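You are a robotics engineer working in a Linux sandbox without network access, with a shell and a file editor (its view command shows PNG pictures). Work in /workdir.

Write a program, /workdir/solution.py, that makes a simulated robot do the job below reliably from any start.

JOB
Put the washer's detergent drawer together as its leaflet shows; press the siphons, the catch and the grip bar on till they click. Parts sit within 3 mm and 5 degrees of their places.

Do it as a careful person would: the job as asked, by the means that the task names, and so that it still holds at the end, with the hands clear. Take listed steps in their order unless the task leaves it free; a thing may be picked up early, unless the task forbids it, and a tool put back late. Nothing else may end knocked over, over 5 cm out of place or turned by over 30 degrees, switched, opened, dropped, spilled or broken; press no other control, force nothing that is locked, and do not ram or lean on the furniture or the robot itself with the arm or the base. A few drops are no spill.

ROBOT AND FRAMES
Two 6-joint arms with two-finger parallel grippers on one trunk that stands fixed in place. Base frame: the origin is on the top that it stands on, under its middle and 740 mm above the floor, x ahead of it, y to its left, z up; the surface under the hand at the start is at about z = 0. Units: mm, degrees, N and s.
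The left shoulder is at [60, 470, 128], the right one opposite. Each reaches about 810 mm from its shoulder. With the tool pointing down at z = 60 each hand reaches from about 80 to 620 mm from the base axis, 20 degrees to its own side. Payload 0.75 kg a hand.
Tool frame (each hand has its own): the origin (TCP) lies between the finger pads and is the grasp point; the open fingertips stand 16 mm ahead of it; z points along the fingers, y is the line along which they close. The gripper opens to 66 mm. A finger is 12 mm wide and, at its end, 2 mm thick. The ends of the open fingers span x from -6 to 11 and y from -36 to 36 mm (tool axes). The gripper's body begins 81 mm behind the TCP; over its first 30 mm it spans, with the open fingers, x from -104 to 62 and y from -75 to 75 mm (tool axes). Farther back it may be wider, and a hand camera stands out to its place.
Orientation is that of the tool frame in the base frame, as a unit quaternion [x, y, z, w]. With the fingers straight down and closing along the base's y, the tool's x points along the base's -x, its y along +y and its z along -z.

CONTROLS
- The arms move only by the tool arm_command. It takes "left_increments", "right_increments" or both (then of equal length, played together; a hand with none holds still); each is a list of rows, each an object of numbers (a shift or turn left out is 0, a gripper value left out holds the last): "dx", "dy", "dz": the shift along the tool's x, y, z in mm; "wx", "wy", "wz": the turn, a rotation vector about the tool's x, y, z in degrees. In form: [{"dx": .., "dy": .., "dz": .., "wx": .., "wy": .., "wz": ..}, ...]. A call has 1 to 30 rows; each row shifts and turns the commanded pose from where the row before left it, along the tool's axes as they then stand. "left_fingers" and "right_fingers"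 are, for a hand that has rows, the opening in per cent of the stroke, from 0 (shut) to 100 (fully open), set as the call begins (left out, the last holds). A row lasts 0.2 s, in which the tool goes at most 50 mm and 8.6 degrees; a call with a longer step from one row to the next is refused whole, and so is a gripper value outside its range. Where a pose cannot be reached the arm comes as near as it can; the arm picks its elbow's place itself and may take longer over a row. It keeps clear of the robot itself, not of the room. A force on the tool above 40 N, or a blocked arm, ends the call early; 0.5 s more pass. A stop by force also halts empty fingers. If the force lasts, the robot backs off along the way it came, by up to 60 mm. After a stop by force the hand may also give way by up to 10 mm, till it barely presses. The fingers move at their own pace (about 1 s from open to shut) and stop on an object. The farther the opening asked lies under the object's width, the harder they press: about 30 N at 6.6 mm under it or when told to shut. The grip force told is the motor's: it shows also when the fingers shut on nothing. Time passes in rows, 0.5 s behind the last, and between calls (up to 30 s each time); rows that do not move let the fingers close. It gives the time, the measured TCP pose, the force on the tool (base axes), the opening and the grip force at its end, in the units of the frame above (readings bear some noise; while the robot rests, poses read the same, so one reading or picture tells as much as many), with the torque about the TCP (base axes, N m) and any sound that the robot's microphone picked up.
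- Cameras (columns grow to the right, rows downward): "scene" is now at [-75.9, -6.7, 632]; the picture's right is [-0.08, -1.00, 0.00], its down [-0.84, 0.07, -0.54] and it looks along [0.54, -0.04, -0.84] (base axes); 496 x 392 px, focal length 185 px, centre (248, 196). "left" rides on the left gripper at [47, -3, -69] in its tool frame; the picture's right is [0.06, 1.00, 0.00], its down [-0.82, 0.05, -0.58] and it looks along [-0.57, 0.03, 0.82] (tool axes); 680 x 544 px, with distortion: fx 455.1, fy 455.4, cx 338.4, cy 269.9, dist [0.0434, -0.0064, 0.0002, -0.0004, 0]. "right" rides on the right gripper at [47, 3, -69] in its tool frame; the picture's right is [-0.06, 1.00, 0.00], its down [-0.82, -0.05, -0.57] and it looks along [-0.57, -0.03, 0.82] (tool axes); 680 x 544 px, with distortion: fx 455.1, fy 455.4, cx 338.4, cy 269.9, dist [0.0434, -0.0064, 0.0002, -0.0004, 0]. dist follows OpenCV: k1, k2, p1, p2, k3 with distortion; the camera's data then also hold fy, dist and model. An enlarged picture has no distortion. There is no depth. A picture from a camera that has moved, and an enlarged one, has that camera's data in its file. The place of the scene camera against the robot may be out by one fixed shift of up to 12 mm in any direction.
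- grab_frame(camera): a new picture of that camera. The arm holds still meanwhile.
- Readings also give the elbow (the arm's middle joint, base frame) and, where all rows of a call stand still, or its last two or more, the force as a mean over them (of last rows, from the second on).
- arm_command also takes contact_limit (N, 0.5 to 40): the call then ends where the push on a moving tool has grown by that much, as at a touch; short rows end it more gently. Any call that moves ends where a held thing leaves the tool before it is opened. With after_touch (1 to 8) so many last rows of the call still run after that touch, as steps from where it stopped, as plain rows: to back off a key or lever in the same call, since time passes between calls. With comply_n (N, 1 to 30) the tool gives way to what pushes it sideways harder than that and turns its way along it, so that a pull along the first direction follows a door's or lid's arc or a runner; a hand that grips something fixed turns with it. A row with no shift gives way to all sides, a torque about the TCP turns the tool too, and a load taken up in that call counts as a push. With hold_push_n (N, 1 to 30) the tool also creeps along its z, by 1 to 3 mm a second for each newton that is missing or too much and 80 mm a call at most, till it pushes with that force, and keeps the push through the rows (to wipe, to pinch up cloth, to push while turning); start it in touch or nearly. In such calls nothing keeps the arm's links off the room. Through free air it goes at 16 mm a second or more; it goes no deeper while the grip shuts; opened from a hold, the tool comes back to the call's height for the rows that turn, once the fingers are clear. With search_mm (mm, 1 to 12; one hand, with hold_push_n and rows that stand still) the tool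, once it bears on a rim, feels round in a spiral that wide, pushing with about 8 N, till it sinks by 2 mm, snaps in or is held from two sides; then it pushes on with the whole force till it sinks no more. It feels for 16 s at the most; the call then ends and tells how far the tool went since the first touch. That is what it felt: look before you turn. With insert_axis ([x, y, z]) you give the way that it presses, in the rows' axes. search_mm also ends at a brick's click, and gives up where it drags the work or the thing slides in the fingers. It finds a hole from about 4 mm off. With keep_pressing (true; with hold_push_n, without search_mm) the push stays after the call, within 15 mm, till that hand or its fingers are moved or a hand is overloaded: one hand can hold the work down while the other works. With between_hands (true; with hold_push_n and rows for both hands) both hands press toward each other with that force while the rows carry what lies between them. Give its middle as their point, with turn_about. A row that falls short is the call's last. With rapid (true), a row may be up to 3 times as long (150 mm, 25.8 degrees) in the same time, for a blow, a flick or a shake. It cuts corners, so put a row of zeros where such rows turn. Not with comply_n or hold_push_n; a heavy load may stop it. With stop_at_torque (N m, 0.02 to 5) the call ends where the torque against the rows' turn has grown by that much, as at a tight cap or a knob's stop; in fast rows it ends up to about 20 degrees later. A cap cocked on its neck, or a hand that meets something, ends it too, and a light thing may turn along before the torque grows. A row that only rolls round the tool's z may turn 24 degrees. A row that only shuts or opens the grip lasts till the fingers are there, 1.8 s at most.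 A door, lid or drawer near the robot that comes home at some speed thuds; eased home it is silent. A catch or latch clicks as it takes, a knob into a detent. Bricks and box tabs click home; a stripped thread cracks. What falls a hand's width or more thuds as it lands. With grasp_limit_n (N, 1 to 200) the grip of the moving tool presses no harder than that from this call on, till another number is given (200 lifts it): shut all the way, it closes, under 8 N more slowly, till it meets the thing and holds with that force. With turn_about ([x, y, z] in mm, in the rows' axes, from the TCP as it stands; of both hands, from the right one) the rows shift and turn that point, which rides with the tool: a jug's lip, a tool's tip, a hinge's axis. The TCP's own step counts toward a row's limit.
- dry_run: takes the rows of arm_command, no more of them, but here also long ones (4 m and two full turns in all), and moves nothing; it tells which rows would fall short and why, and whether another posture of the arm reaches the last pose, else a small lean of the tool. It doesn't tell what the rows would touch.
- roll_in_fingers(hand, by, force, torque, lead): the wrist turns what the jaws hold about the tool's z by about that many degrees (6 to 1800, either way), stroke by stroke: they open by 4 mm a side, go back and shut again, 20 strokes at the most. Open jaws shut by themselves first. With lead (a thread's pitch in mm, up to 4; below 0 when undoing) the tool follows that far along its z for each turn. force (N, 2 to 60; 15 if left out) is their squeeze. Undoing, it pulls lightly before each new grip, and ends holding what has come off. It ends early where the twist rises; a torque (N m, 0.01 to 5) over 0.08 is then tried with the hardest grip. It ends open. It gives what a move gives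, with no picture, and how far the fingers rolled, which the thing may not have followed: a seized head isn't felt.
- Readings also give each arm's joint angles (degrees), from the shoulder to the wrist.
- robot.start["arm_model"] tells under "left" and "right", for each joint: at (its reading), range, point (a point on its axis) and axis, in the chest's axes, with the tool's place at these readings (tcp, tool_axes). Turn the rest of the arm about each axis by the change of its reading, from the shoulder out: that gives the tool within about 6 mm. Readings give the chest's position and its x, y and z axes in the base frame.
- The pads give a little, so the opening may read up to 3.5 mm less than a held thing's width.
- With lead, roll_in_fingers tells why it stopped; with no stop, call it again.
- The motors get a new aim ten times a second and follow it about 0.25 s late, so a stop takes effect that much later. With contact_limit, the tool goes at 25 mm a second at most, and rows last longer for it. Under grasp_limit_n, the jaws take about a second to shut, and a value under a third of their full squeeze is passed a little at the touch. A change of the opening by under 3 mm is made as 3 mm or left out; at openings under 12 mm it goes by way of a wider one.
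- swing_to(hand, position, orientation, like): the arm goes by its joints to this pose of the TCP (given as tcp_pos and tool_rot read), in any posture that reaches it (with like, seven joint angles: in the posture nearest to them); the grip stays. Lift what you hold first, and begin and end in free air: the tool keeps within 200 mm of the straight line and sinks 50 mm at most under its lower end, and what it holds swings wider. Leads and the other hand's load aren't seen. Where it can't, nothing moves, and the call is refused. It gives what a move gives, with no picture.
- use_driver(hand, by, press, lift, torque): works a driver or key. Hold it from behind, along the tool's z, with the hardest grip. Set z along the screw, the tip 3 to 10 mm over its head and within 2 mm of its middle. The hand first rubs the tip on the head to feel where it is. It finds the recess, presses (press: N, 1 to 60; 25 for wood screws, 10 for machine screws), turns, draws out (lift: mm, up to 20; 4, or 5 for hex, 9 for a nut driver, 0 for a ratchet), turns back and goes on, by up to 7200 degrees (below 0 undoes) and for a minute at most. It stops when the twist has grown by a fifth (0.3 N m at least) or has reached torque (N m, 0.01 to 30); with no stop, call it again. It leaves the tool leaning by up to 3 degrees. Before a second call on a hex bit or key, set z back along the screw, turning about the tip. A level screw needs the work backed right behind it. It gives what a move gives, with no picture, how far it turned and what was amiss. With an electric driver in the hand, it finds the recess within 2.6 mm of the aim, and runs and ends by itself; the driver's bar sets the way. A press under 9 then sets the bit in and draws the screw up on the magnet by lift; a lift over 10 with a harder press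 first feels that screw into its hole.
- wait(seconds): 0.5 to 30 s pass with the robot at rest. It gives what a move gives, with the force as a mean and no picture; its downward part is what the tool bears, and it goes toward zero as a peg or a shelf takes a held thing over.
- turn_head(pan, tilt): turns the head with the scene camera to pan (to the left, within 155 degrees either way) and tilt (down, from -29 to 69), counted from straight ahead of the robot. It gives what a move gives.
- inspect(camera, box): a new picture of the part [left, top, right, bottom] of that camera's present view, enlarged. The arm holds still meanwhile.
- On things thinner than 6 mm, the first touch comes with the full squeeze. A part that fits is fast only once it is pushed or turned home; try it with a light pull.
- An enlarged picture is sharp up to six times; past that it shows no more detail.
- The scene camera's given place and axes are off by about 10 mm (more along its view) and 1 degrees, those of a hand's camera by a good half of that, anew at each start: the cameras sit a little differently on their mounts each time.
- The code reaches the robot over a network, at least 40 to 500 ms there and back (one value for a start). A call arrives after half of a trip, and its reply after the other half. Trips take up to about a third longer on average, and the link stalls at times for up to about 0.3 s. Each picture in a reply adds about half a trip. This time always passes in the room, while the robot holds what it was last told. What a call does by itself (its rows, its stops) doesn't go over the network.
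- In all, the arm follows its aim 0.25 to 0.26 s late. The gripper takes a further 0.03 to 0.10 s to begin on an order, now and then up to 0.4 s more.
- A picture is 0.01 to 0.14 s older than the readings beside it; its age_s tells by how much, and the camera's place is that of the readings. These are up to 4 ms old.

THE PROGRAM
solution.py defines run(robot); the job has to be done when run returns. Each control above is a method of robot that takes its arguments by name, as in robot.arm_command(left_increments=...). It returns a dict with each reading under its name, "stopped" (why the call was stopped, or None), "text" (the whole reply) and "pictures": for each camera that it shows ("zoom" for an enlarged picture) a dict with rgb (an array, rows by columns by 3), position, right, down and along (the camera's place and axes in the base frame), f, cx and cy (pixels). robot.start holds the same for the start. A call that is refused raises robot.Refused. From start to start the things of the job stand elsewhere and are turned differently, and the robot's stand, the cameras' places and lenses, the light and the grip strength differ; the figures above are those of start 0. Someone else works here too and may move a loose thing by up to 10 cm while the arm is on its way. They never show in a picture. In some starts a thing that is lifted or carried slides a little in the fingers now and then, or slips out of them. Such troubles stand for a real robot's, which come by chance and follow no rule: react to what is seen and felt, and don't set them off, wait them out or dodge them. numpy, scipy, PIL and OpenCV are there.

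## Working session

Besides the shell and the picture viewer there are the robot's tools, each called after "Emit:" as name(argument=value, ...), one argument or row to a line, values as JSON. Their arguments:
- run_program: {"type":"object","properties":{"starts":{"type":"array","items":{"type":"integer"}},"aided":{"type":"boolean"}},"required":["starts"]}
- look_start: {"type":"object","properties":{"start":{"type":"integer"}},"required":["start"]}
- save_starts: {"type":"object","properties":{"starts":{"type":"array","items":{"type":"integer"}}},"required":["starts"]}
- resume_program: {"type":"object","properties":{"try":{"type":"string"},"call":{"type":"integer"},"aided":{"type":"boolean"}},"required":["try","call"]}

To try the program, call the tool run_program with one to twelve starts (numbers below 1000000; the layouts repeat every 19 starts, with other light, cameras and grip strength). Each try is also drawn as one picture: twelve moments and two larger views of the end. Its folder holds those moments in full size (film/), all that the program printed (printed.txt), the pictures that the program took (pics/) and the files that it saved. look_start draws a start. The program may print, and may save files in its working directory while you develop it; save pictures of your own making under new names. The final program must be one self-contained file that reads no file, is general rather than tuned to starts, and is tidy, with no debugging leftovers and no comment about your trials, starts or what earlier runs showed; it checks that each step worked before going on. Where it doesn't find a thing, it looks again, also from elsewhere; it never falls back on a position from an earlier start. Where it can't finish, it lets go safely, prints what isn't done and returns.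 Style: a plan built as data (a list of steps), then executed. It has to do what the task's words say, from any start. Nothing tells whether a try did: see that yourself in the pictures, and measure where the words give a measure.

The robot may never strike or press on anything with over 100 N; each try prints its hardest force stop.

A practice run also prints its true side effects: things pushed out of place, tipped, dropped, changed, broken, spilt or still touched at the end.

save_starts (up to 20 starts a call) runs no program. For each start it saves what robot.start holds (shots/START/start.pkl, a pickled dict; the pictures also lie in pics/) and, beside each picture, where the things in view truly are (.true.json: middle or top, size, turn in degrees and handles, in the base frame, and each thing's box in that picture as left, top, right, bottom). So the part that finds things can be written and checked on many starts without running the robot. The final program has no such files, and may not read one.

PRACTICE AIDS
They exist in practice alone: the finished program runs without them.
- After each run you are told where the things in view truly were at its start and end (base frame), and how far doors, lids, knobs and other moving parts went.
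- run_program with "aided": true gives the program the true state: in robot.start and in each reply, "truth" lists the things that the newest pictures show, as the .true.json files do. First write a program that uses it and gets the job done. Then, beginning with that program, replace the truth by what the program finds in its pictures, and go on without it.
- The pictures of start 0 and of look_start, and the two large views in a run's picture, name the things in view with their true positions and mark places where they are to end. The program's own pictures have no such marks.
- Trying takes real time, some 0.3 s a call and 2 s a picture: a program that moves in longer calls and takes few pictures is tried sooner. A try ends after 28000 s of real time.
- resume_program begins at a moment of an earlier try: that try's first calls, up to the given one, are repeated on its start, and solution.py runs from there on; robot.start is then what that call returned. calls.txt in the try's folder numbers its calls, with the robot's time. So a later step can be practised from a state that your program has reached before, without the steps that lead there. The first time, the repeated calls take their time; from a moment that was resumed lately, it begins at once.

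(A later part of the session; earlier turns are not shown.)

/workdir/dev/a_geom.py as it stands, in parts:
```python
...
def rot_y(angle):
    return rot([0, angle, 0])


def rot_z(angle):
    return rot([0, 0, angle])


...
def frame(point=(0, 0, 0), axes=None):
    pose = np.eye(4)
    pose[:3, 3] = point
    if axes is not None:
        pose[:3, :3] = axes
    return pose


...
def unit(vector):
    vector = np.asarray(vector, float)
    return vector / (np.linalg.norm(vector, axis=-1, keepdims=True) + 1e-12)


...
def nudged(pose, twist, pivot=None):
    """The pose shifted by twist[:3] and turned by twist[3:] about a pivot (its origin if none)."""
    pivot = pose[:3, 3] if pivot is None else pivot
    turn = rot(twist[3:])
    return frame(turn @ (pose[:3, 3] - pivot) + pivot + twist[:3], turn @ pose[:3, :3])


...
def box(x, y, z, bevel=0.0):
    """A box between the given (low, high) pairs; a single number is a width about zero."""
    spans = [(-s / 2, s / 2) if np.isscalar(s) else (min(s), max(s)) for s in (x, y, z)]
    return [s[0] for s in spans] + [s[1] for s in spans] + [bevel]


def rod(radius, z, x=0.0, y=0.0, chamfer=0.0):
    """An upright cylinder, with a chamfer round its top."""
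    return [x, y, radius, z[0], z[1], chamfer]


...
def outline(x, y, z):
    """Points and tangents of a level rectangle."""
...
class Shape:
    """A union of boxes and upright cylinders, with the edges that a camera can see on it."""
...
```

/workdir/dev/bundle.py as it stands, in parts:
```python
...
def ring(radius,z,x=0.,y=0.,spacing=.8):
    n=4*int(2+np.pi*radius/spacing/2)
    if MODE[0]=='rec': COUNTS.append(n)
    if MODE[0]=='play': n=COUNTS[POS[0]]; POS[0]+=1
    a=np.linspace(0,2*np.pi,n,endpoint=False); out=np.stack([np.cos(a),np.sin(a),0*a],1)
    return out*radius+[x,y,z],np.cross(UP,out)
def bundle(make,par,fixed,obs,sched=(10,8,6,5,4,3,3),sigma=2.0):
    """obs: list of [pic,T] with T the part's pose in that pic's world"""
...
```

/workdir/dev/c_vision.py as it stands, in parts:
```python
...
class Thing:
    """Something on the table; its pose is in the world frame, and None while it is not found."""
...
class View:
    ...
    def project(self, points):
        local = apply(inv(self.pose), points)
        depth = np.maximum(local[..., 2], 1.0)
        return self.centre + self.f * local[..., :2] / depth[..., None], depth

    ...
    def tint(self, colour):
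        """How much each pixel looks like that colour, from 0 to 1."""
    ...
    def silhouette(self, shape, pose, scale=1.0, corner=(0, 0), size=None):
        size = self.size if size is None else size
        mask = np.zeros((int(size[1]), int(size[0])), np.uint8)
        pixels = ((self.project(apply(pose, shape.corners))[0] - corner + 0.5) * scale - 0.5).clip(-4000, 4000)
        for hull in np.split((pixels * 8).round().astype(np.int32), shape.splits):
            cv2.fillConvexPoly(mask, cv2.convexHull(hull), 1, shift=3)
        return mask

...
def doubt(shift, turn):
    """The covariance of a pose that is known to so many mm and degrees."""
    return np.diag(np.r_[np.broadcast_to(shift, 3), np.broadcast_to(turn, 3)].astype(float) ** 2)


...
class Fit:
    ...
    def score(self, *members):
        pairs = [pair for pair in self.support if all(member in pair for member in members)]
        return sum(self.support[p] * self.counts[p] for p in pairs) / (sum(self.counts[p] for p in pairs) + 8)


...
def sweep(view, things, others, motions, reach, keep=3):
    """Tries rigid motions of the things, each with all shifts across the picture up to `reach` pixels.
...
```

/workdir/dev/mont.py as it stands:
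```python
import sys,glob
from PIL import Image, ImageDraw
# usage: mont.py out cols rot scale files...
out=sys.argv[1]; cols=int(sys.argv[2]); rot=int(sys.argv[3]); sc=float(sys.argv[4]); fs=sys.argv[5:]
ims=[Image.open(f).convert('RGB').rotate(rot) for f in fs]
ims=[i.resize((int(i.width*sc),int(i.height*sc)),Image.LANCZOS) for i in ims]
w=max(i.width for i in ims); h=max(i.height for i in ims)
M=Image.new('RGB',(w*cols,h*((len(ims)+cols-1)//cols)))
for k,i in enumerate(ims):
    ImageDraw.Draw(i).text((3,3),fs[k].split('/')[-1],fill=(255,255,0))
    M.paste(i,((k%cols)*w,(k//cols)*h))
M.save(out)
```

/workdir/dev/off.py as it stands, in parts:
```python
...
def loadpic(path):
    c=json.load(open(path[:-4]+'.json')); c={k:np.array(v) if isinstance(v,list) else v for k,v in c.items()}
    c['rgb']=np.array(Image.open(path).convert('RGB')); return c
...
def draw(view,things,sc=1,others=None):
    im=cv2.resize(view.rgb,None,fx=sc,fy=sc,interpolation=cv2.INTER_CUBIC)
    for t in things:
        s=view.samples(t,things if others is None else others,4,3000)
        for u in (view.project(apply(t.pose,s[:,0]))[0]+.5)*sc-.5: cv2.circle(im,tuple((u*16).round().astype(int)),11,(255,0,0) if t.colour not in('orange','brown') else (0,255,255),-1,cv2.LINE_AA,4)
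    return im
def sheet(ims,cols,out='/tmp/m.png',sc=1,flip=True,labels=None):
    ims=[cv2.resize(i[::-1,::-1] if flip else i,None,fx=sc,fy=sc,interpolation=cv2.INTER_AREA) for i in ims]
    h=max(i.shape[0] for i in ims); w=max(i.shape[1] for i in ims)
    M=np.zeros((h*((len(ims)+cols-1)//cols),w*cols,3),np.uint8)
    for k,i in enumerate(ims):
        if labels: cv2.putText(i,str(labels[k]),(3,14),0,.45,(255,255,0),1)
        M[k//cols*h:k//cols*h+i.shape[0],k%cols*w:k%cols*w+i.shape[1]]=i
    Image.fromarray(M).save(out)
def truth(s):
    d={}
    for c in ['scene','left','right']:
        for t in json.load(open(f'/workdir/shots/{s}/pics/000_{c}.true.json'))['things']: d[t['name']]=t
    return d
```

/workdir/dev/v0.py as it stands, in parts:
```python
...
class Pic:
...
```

View /tmp/m.png

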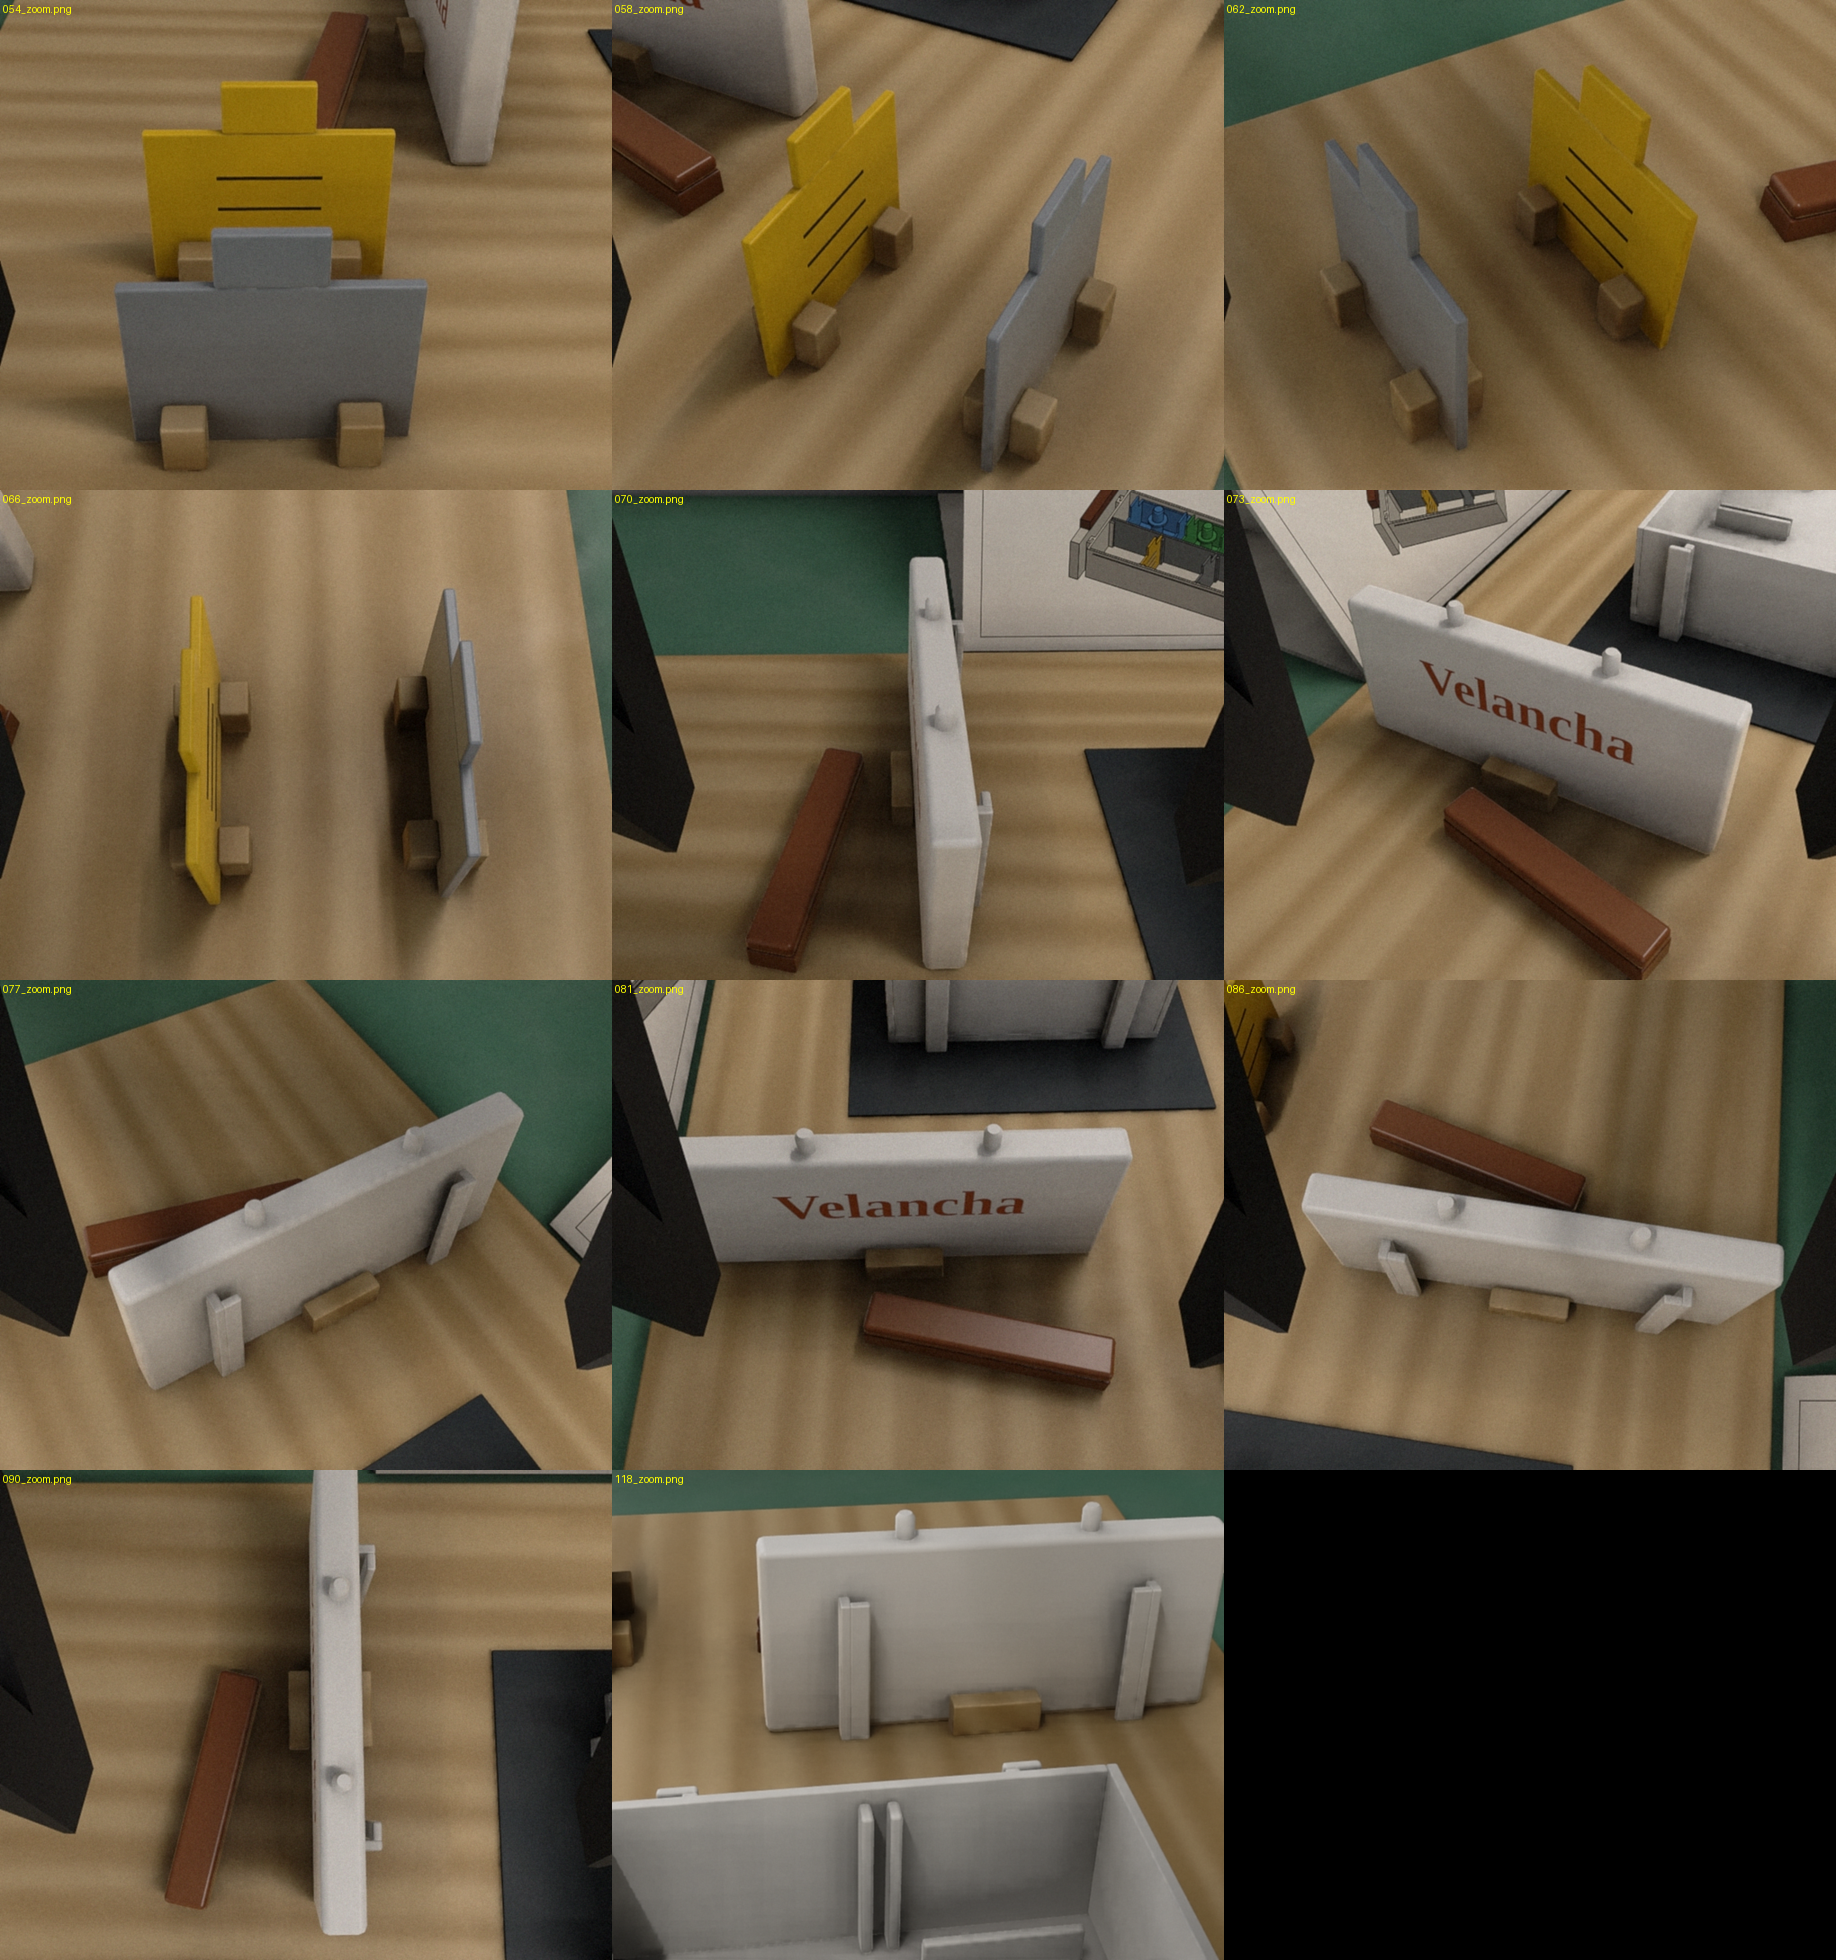

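View /tmp/m2.png

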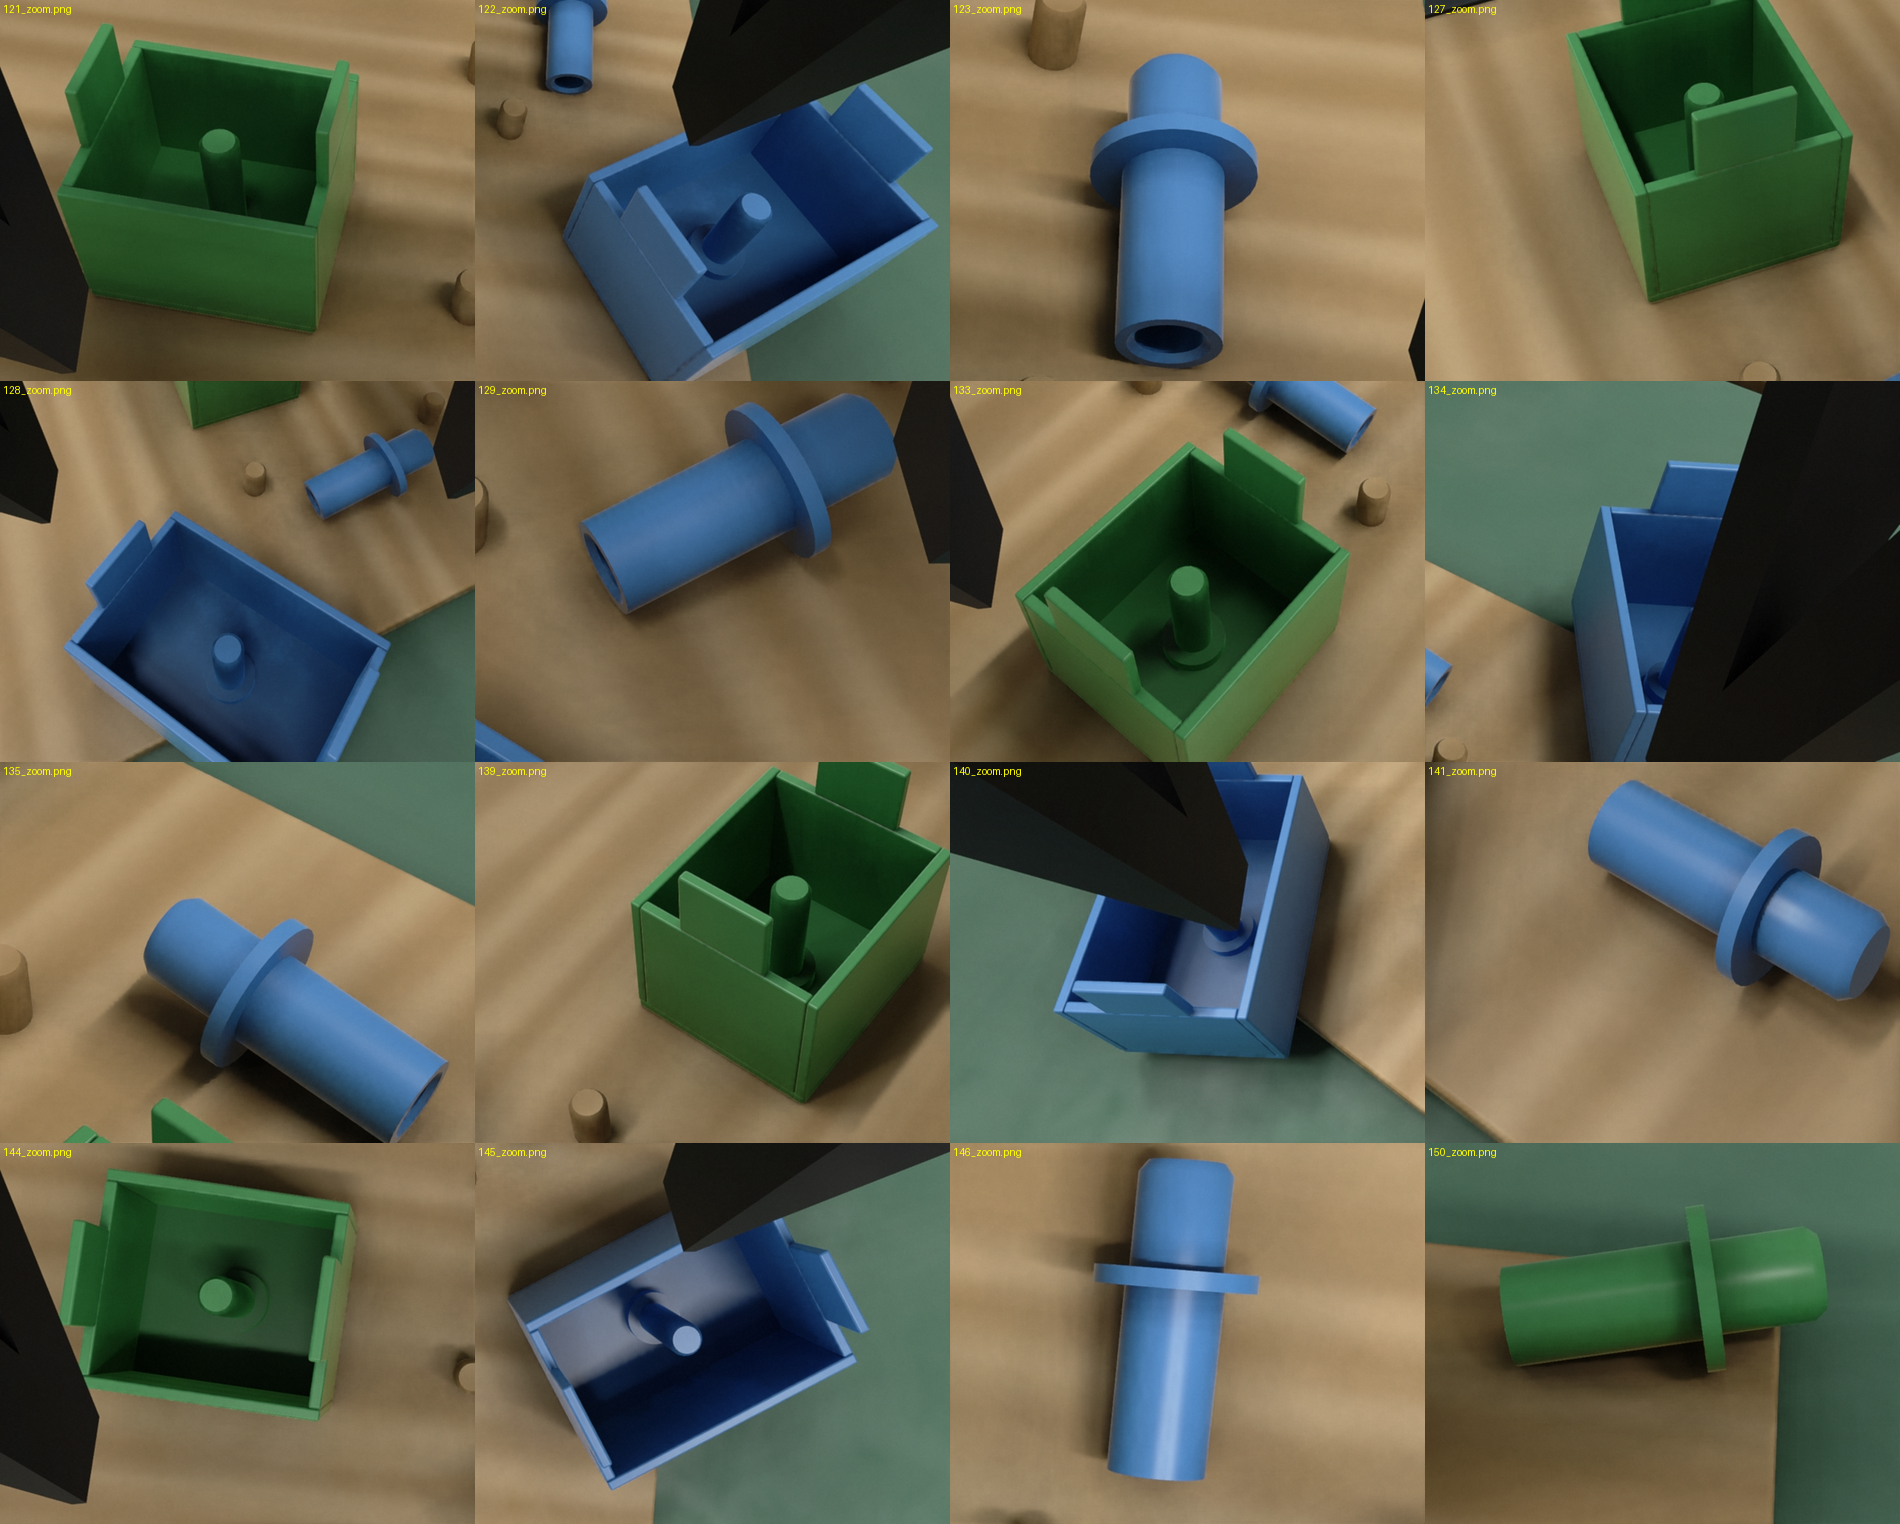

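```bash
cd /workdir; D=runs/007_start0/pics; python3 dev/mont.py /tmp/m.png 4 180 0.7 $D/1{53,57,60,64,67,71,74,77}_zoom.png; python3 - <<'E'
exec(open('/workdir/dev/off.py').read())
for n,t in truth(0).items(): print(n,{k:v for k,v in t.items() if k not in('name','box')})
E
```

```text
long divider {'centre': [251.0, 0.0, 33.0], 'size': [253.0, 9.0, 48.0], 'yaw': -90.0, 'tilt': 0, 'foot_top_z': [9.0, 57.0]}
short divider {'centre': [259.0, 310.0, 40.0], 'size': [65.0, 3.0, 62.0], 'yaw': -90.0, 'tilt': 0, 'foot_top_z': [9.0, 71.0]}
liquid flap {'centre': [319.0, 310.0, 40.0], 'size': [65.0, 3.0, 62.0], 'yaw': -90.0, 'tilt': 0, 'foot_top_z': [9.0, 71.0]}
softener cup {'centre': [343.0, -392.0, 39.0], 'size': [80.0, 54.0, 60.0], 'yaw': -58.0, 'tilt': 0, 'foot_top_z': [9.0, 69.0]}
bleach cup {'centre': [400.0, -258.0, 39.0], 'size': [60.0, 54.0, 60.0], 'yaw': -94.0, 'tilt': 0, 'foot_top_z': [9.0, 69.0]}
front panel {'centre': [449.0, 239.0, 46.0], 'size': [21.0, 152.0, 74.0], 'yaw': -90.0, 'tilt': 0, 'foot_top_z': [9.0, 83.0]}
softener siphon {'centre': [427.0, -345.0, 22.0], 'size': [28.0, 28.0, 53.0], 'yaw': -104.0, 'tilt': 80, 'foot_top_z': [-2.0, 45.0]}
bleach siphon {'centre': [529.0, -379.0, 22.0], 'size': [28.0, 28.0, 53.0], 'yaw': 24.0, 'tilt': 80, 'foot_top_z': [-2.0, 45.0]}
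release catch {'centre': [233.0, -298.0, 18.0], 'size': [32.0, 18.0, 25.0], 'yaw': 58.0, 'tilt': 90, 'foot_top_z': [9.0, 27.0]}
grip bar {'centre': [419.0, 287.0, 17.0], 'size': [16.0, 90.0, 15.0], 'yaw': -104.0, 'tilt': 0, 'foot_top_z': [9.0, 24.0]}
drawer body {'centre': [389.0, 3.0, 37.0], 'size': [267.0, 132.0, 52.0], 'yaw': -90.0, 'tilt': 0, 'foot_top_z': [11.0, 63.0]}
detergent drawer board {'centre': [379.0, 10.0, 12.0], 'size': [820.0, 336.0, 23.0], 'yaw': -90.0, 'tilt': 0, 'foot_top_z': [0.0, 23.0]}
detergent drawer leaflet {'centre': [649.0, 10.0, 133.0], 'size': [420.0, 193.0, 265.0], 'yaw': -90.0, 'tilt': 0, 'foot_top_z': [0.0, 265.0]}
```

View /tmp/m.png

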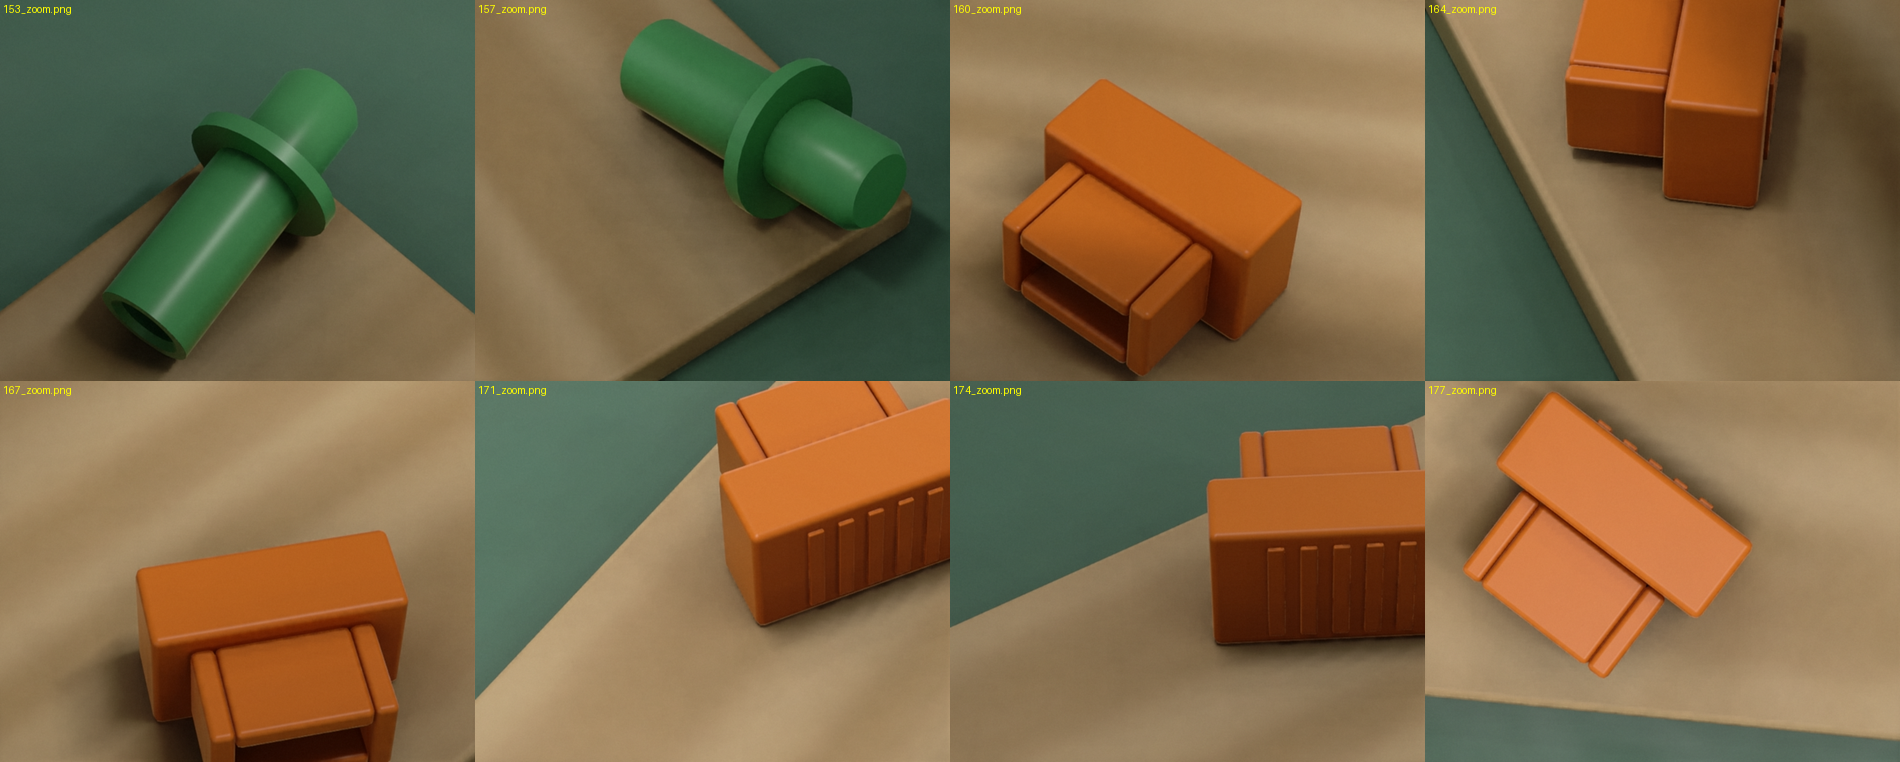

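```bash
cd /workdir; cat > dev/measure.py <<'E'
exec(open('/workdir/dev/off.py').read())
nView=View; ndraw=draw
exec(open('/workdir/dev/bundle.py').read())
D='/workdir/runs/007_start0/pics/%03d_zoom.png'
def plate(p):
    return Shape([box(p['w'],p['t'],(0,p['h']),p['b']),box(p['tw'],p['t'],(p['h'],62),p['b'])])
def longd(p):
    B=[box(p['t'],253,(0,p['h']),p['b'])]
    for y in (p['y1'],p['y2']):
        for s in (-1,1): B.append(box((-p['t']/2-p['d'],-p['t']/2),(y+s*p['g'],y+s*p['o']),(0,p['rh']),p['rb']))
    return Shape(B)
def cup(p):
    L,W,t,h=p['L']/2,p['W']/2,p['t'],p['h']
    B=[box(2*W,2*L,(0,p['f']),p['b'])]
    for s in (-1,1):
        B+=[box((s*W,s*(W-t)),2*L,(p['f'],h),p['b']),box(2*(W-t),(s*L,s*(L-t)),(p['f'],h),p['b']),box(p['tw'],(s*L,s*(L-t)),(h,p['H']),p['b'])]
    return Shape(B,[rod(p['br'],(p['f'],p['bh'])),rod(p['pr'],(p['bh'],p['ph']),chamfer=p['pc'])])
def siphon(p):
    return Shape([], [rod(p['r'],(0,p['a'])),rod(14,(p['a'],p['b'])),rod(p['k'],(p['b'],p['H']),chamfer=p['c'])],marks=[ring(p['i'],-.01)])
def catch(p):
    return Shape([box(p['sx'],p['sy'],(0,p['s']),p['b']),box(p['X'],32,(p['s'],p['H']),p['b'])],marks=[outline((-p['ix']/2,p['ix']/2),(-p['iy']/2,p['iy']/2),-.01)])
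def panel(p):
    B=[box(152,(0,p['t']),(0,p['h']),p['b'])]
    for s in (-1,1):
        B+=[box((s*p['r0'],s*p['r1']),(-p['l0'],0),(0,p['rh']),p['rb']),box((s*p['li'],s*p['r1']),(-p['l1'],-p['l0']),(0,p['rh']),p['rb'])]
    return Shape(B,[rod(p['pr'],(p['h'],p['ph']),s*p['px'],p['py'],1.0) for s in (-1,1)])
def bar(p):
    return Shape([box(90,p['W'],(0,p['g']),p['b0']),box(90,p['W'],(p['g'],p['H']),p['b'])])
def init(pic,shape,T,colour=None,turns=(0,)):
    """align on the picture by sweeping"""
    v=nView(loadpic(pic.path),pic.T,[],[.93,1,1.08]); best=(0,T)
    for a in turns:
      th=Thing('t',shape,colour,T@frame((0,0,0),rot_z(a))); T1=th.pose
      starts=[]
      if colour and colour!='white':
        m=(v.tint(colour)>.5).astype(np.uint8); n,lab,st,cen=cv2.connectedComponentsWithStats(m); k=1+st[1:,4].argmax()
        s=v.silhouette(shape,th.pose); sh=cen[k]-v.project(th.middle)[0]; starts.append(pan(v,th.middle,sh)@th.pose)
      ax=unit(th.middle-v.middle)
      for S in [T1]+starts[:]:
        th.pose=S
        starts+=[pan(v,th.middle,px)@m@S for m,px in sweep(v,[th],[],[nudged(np.eye(4),np.r_[ax*d,ax*r],th.middle) for r in (-4,-2,0,2,4) for d in (-10,0,10)],160,3)]
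      for S in starts:
        th.pose=S; R=fit([(v,th)],{th:(S,doubt(10,4))},[],(30,24,18,14,10,8,6,4,3)); 
        if R.score(th)>best[0]: best=(R.score(th),th.pose)
    return best[1]
def job(make,par,fixed,ids,T,colour=None,turns=(0,),D=D):
    obs=[]
    for i in ids:
        pic=Pic(D%i); obs.append([pic,init(pic,make(par),T,colour,turns)])
    par=bundle(make,par,fixed,obs)
    return [draw(p,[(make(par),T)]) for p,T in obs]
E
cat > /tmp/t5.py <<'E'
exec(open('/workdir/dev/measure.py').read())
ims=[]
ims+=job(longd,dict(t=3,h=48,b=.6,y1=45.5,y2=-43.6,d=6,g=1.9,o=5,rh=44,rb=.9),['b','rb'],[39,41,44,45,49,50],frame([254,0,9]))
ims+=job(plate,dict(w=65,t=3,h=48,tw=24,b=.6),['b'],[54,58,62,66],frame([319,310,9],rot_z(90)),'yellow')
ims+=job(plate,dict(w=65,t=3,h=48,tw=24,b=.6),['b'],[54,58,62,66],frame([259,310,9],rot_z(90)))
sheet(ims,4,sc=.7)
E
time python3 /tmp/t5.py
```

```text
t=3.03 h=49.47? y1=44.10? y2=-45.53? d=6.07 g=1.89 o=5.14 rh=45.37?
scores [0.87 0.73 0.78 0.65 0.65 0.38]
w=62.87? t=3.02 h=48.17 tw=23.13
scores [0.79 0.71 0.63 0.46]
w=63.30? t=2.93 h=47.96 tw=23.33
scores [0.76 0.7  0.55 0.54]
real	0m6.449s
user	0m8.141s
sys	0m0.124s
```

View /tmp/m.png

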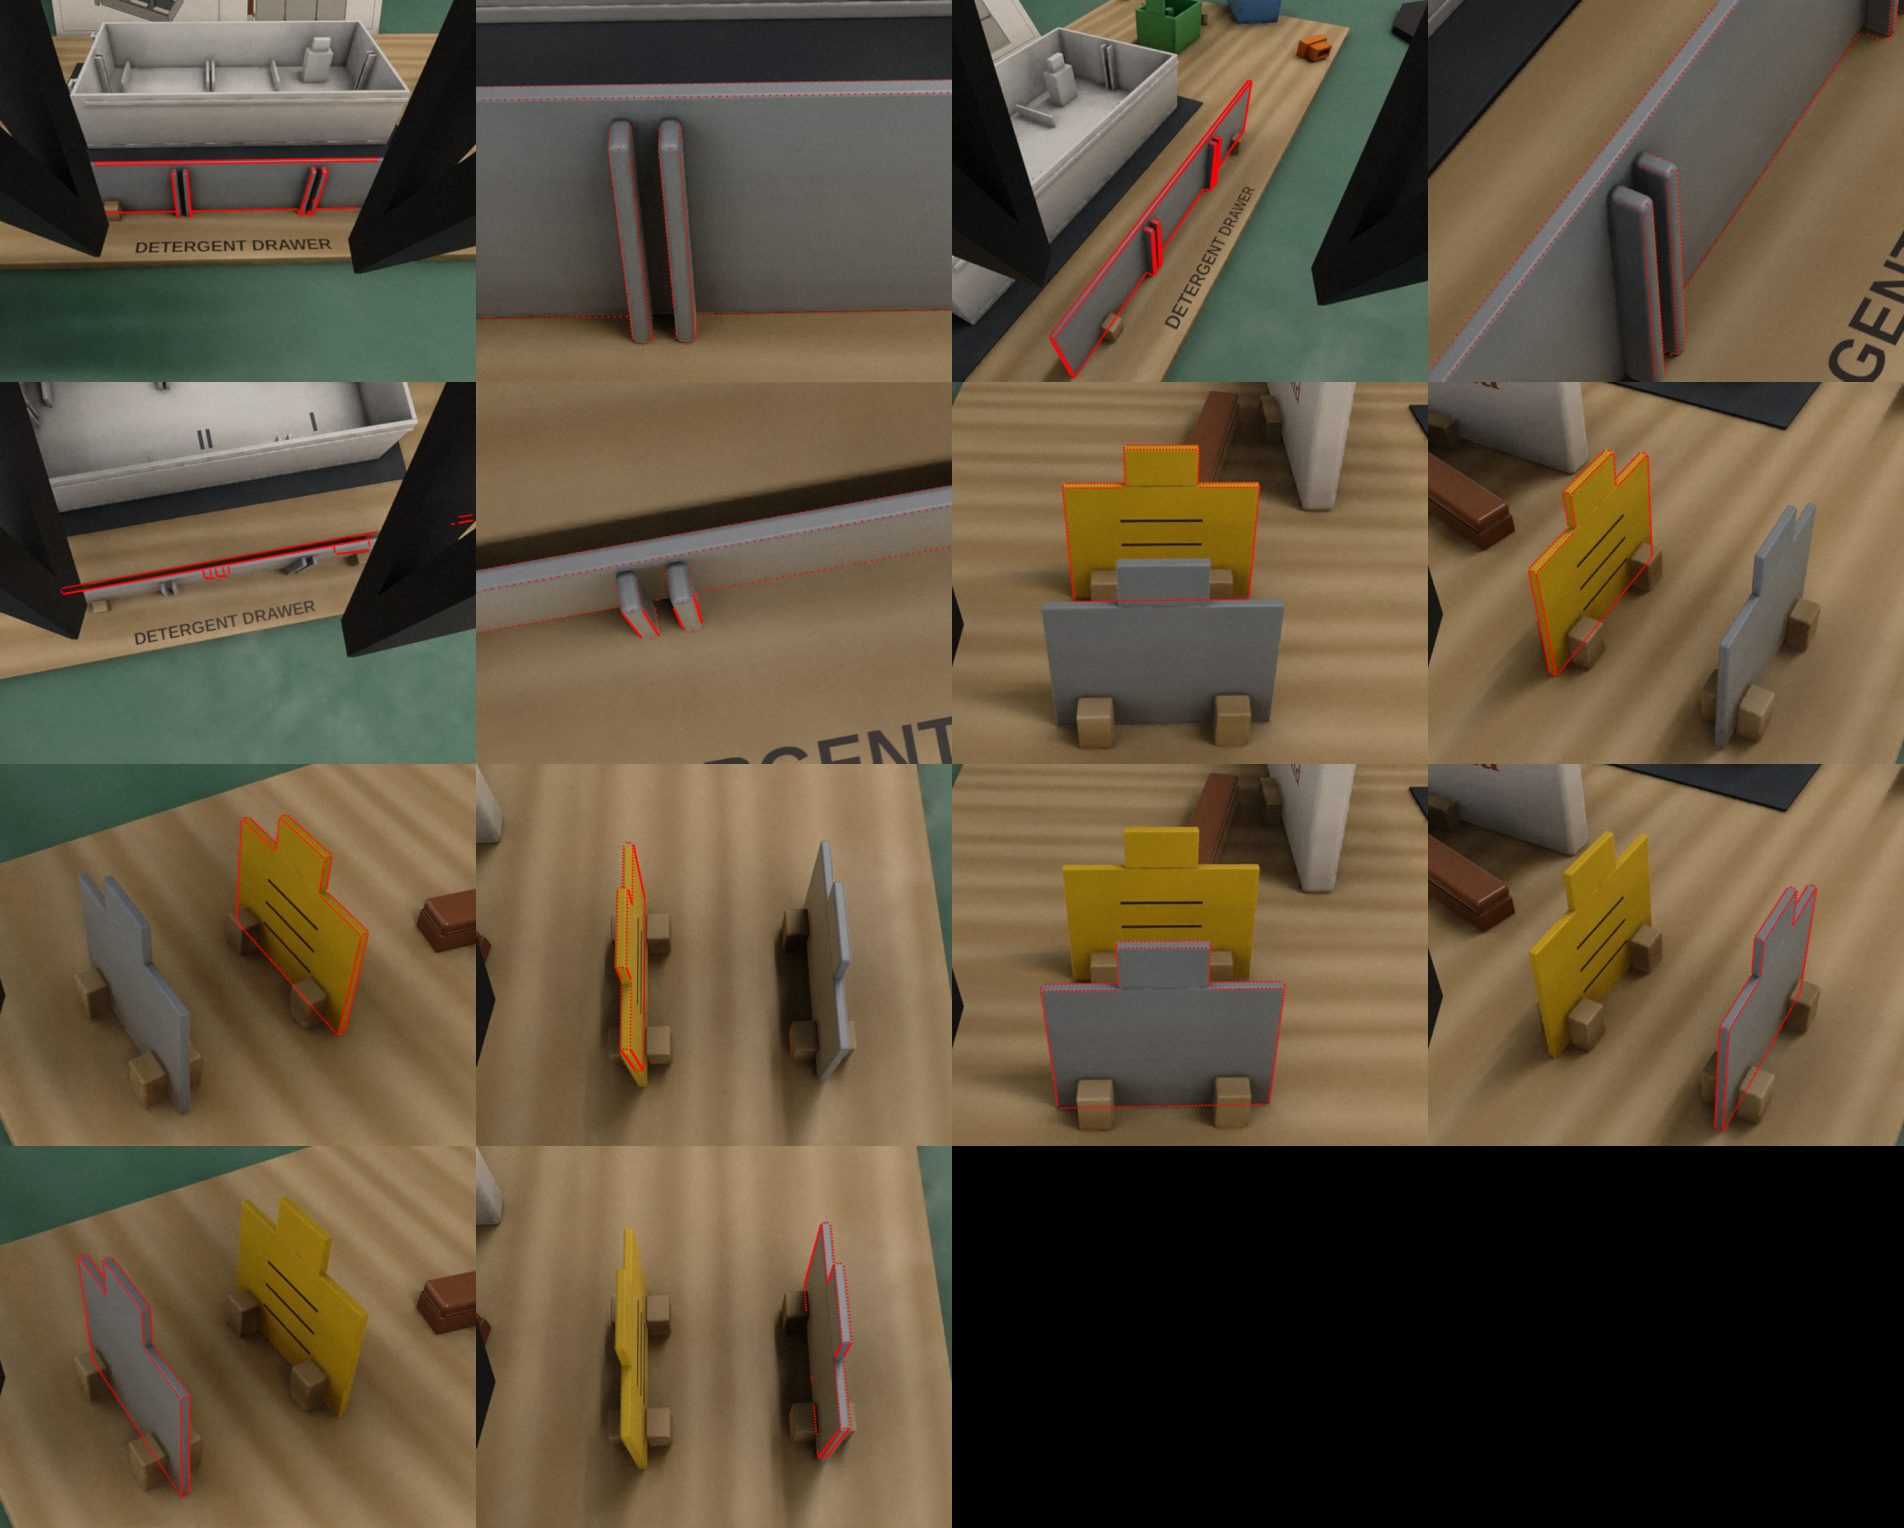

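```bash
cd /workdir; cat > /tmp/t5.py <<'E'
exec(open('/workdir/dev/measure.py').read())
ims=[]
c=dict(L=60,W=54,t=2.5,h=44,f=2.5,b=.6,tw=28,H=60,br=8,bh=5.5,pr=5,ph=40,pc=1)
ims+=job(cup,dict(c),['b','L','f','W'],[121,127,133,139,144],frame([400,-258,9],rot_z(-4)),'green')
ims+=job(cup,dict(c,L=80),['b','L','f','W'],[122,128,140,145],frame([343,-392,9],rot_z(32)),'blue')
s=dict(r=8,a=32,b=35,k=8,H=53,c=2,i=6.3)
def lying(c,yaw,tilt,mid): R=rot_z(yaw)@rot_y(tilt); return frame(np.array(c)-R@[0,0,mid],R)
def job2(make,par,fixed,ids,Ts,colour):
    obs=[]
    for i in ids:
        pic=Pic(D%i); sh=make(par); best=(0,None)
        for T in Ts:
            T1=init(pic,sh,T,colour); v=nView(loadpic(pic.path),pic.T,[],[.93,1,1.08]); m=v.tint(colour)>.5; q=v.silhouette(sh,T1)>0; iou=(m&q).sum()/(m|q).sum()
            if iou>best[0]: best=(iou,T1)
        obs.append([pic,best[1]]); print(round(best[0],2),end=' ')
    par=bundle(make,par,fixed,obs)
    return [draw(p,[(make(par),T)]) for p,T in obs]
ims+=job2(siphon,dict(s),[],[123,129,135,141,146],[lying((427,-345,22),y,80,26.5) for y in (-14,166)],'blue')
ims+=job2(siphon,dict(s),[],[150,153,157],[lying((529,-379,22),y,80,26.5) for y in (114,-66,24,204,-24,-45)],'green')
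k=dict(sx=13,sy=23,s=13,X=18,H=24.5,b=.7,ix=7,iy=17)
ims+=job2(catch,dict(k),['b'],[160,167,177],[lying((233,-298,18),y,90,12.5) for y in (148,-32,58,-122)],'orange')
sheet(ims,5,sc=.55)
E
time python3 /tmp/t5.py
```

```text
t=3.14 h=43.15 tw=27.17 H=58.94 br=7.96 bh=4.91? pr=4.91 ph=41.12 pc=0.92
scores [0.29 0.51 0.35 0.56 0.38]
t=2.96 h=41.28 tw=23.99 H=59.20 br=7.99 bh=2.60? pr=4.91 ph=37.49 pc=0.86
scores [0.79 0.61 0.81 0.76]
0.94 0.88 0.93 0.94 0.95 r=8.56 a=32.07 b=35.18 k=8.05 H=53.23 c=1.61 i=6.69
scores [0.86 0.79 0.76 0.9  0.84]
0.27 0.2 0.35 r=8.57 a=32.07 b=35.18 k=8.05 H=53.21 c=1.59 i=7.97
scores [0.72 0.39 0.83]
0.96 0.93 0.33 sx=13.37 sy=22.89 s=13.03 X=18.45 H=24.39 ix=7.69 iy=17.08
scores [0.52 0.79 0.87]
real	0m19.687s
user	0m26.458s
sys	0m0.200s
```

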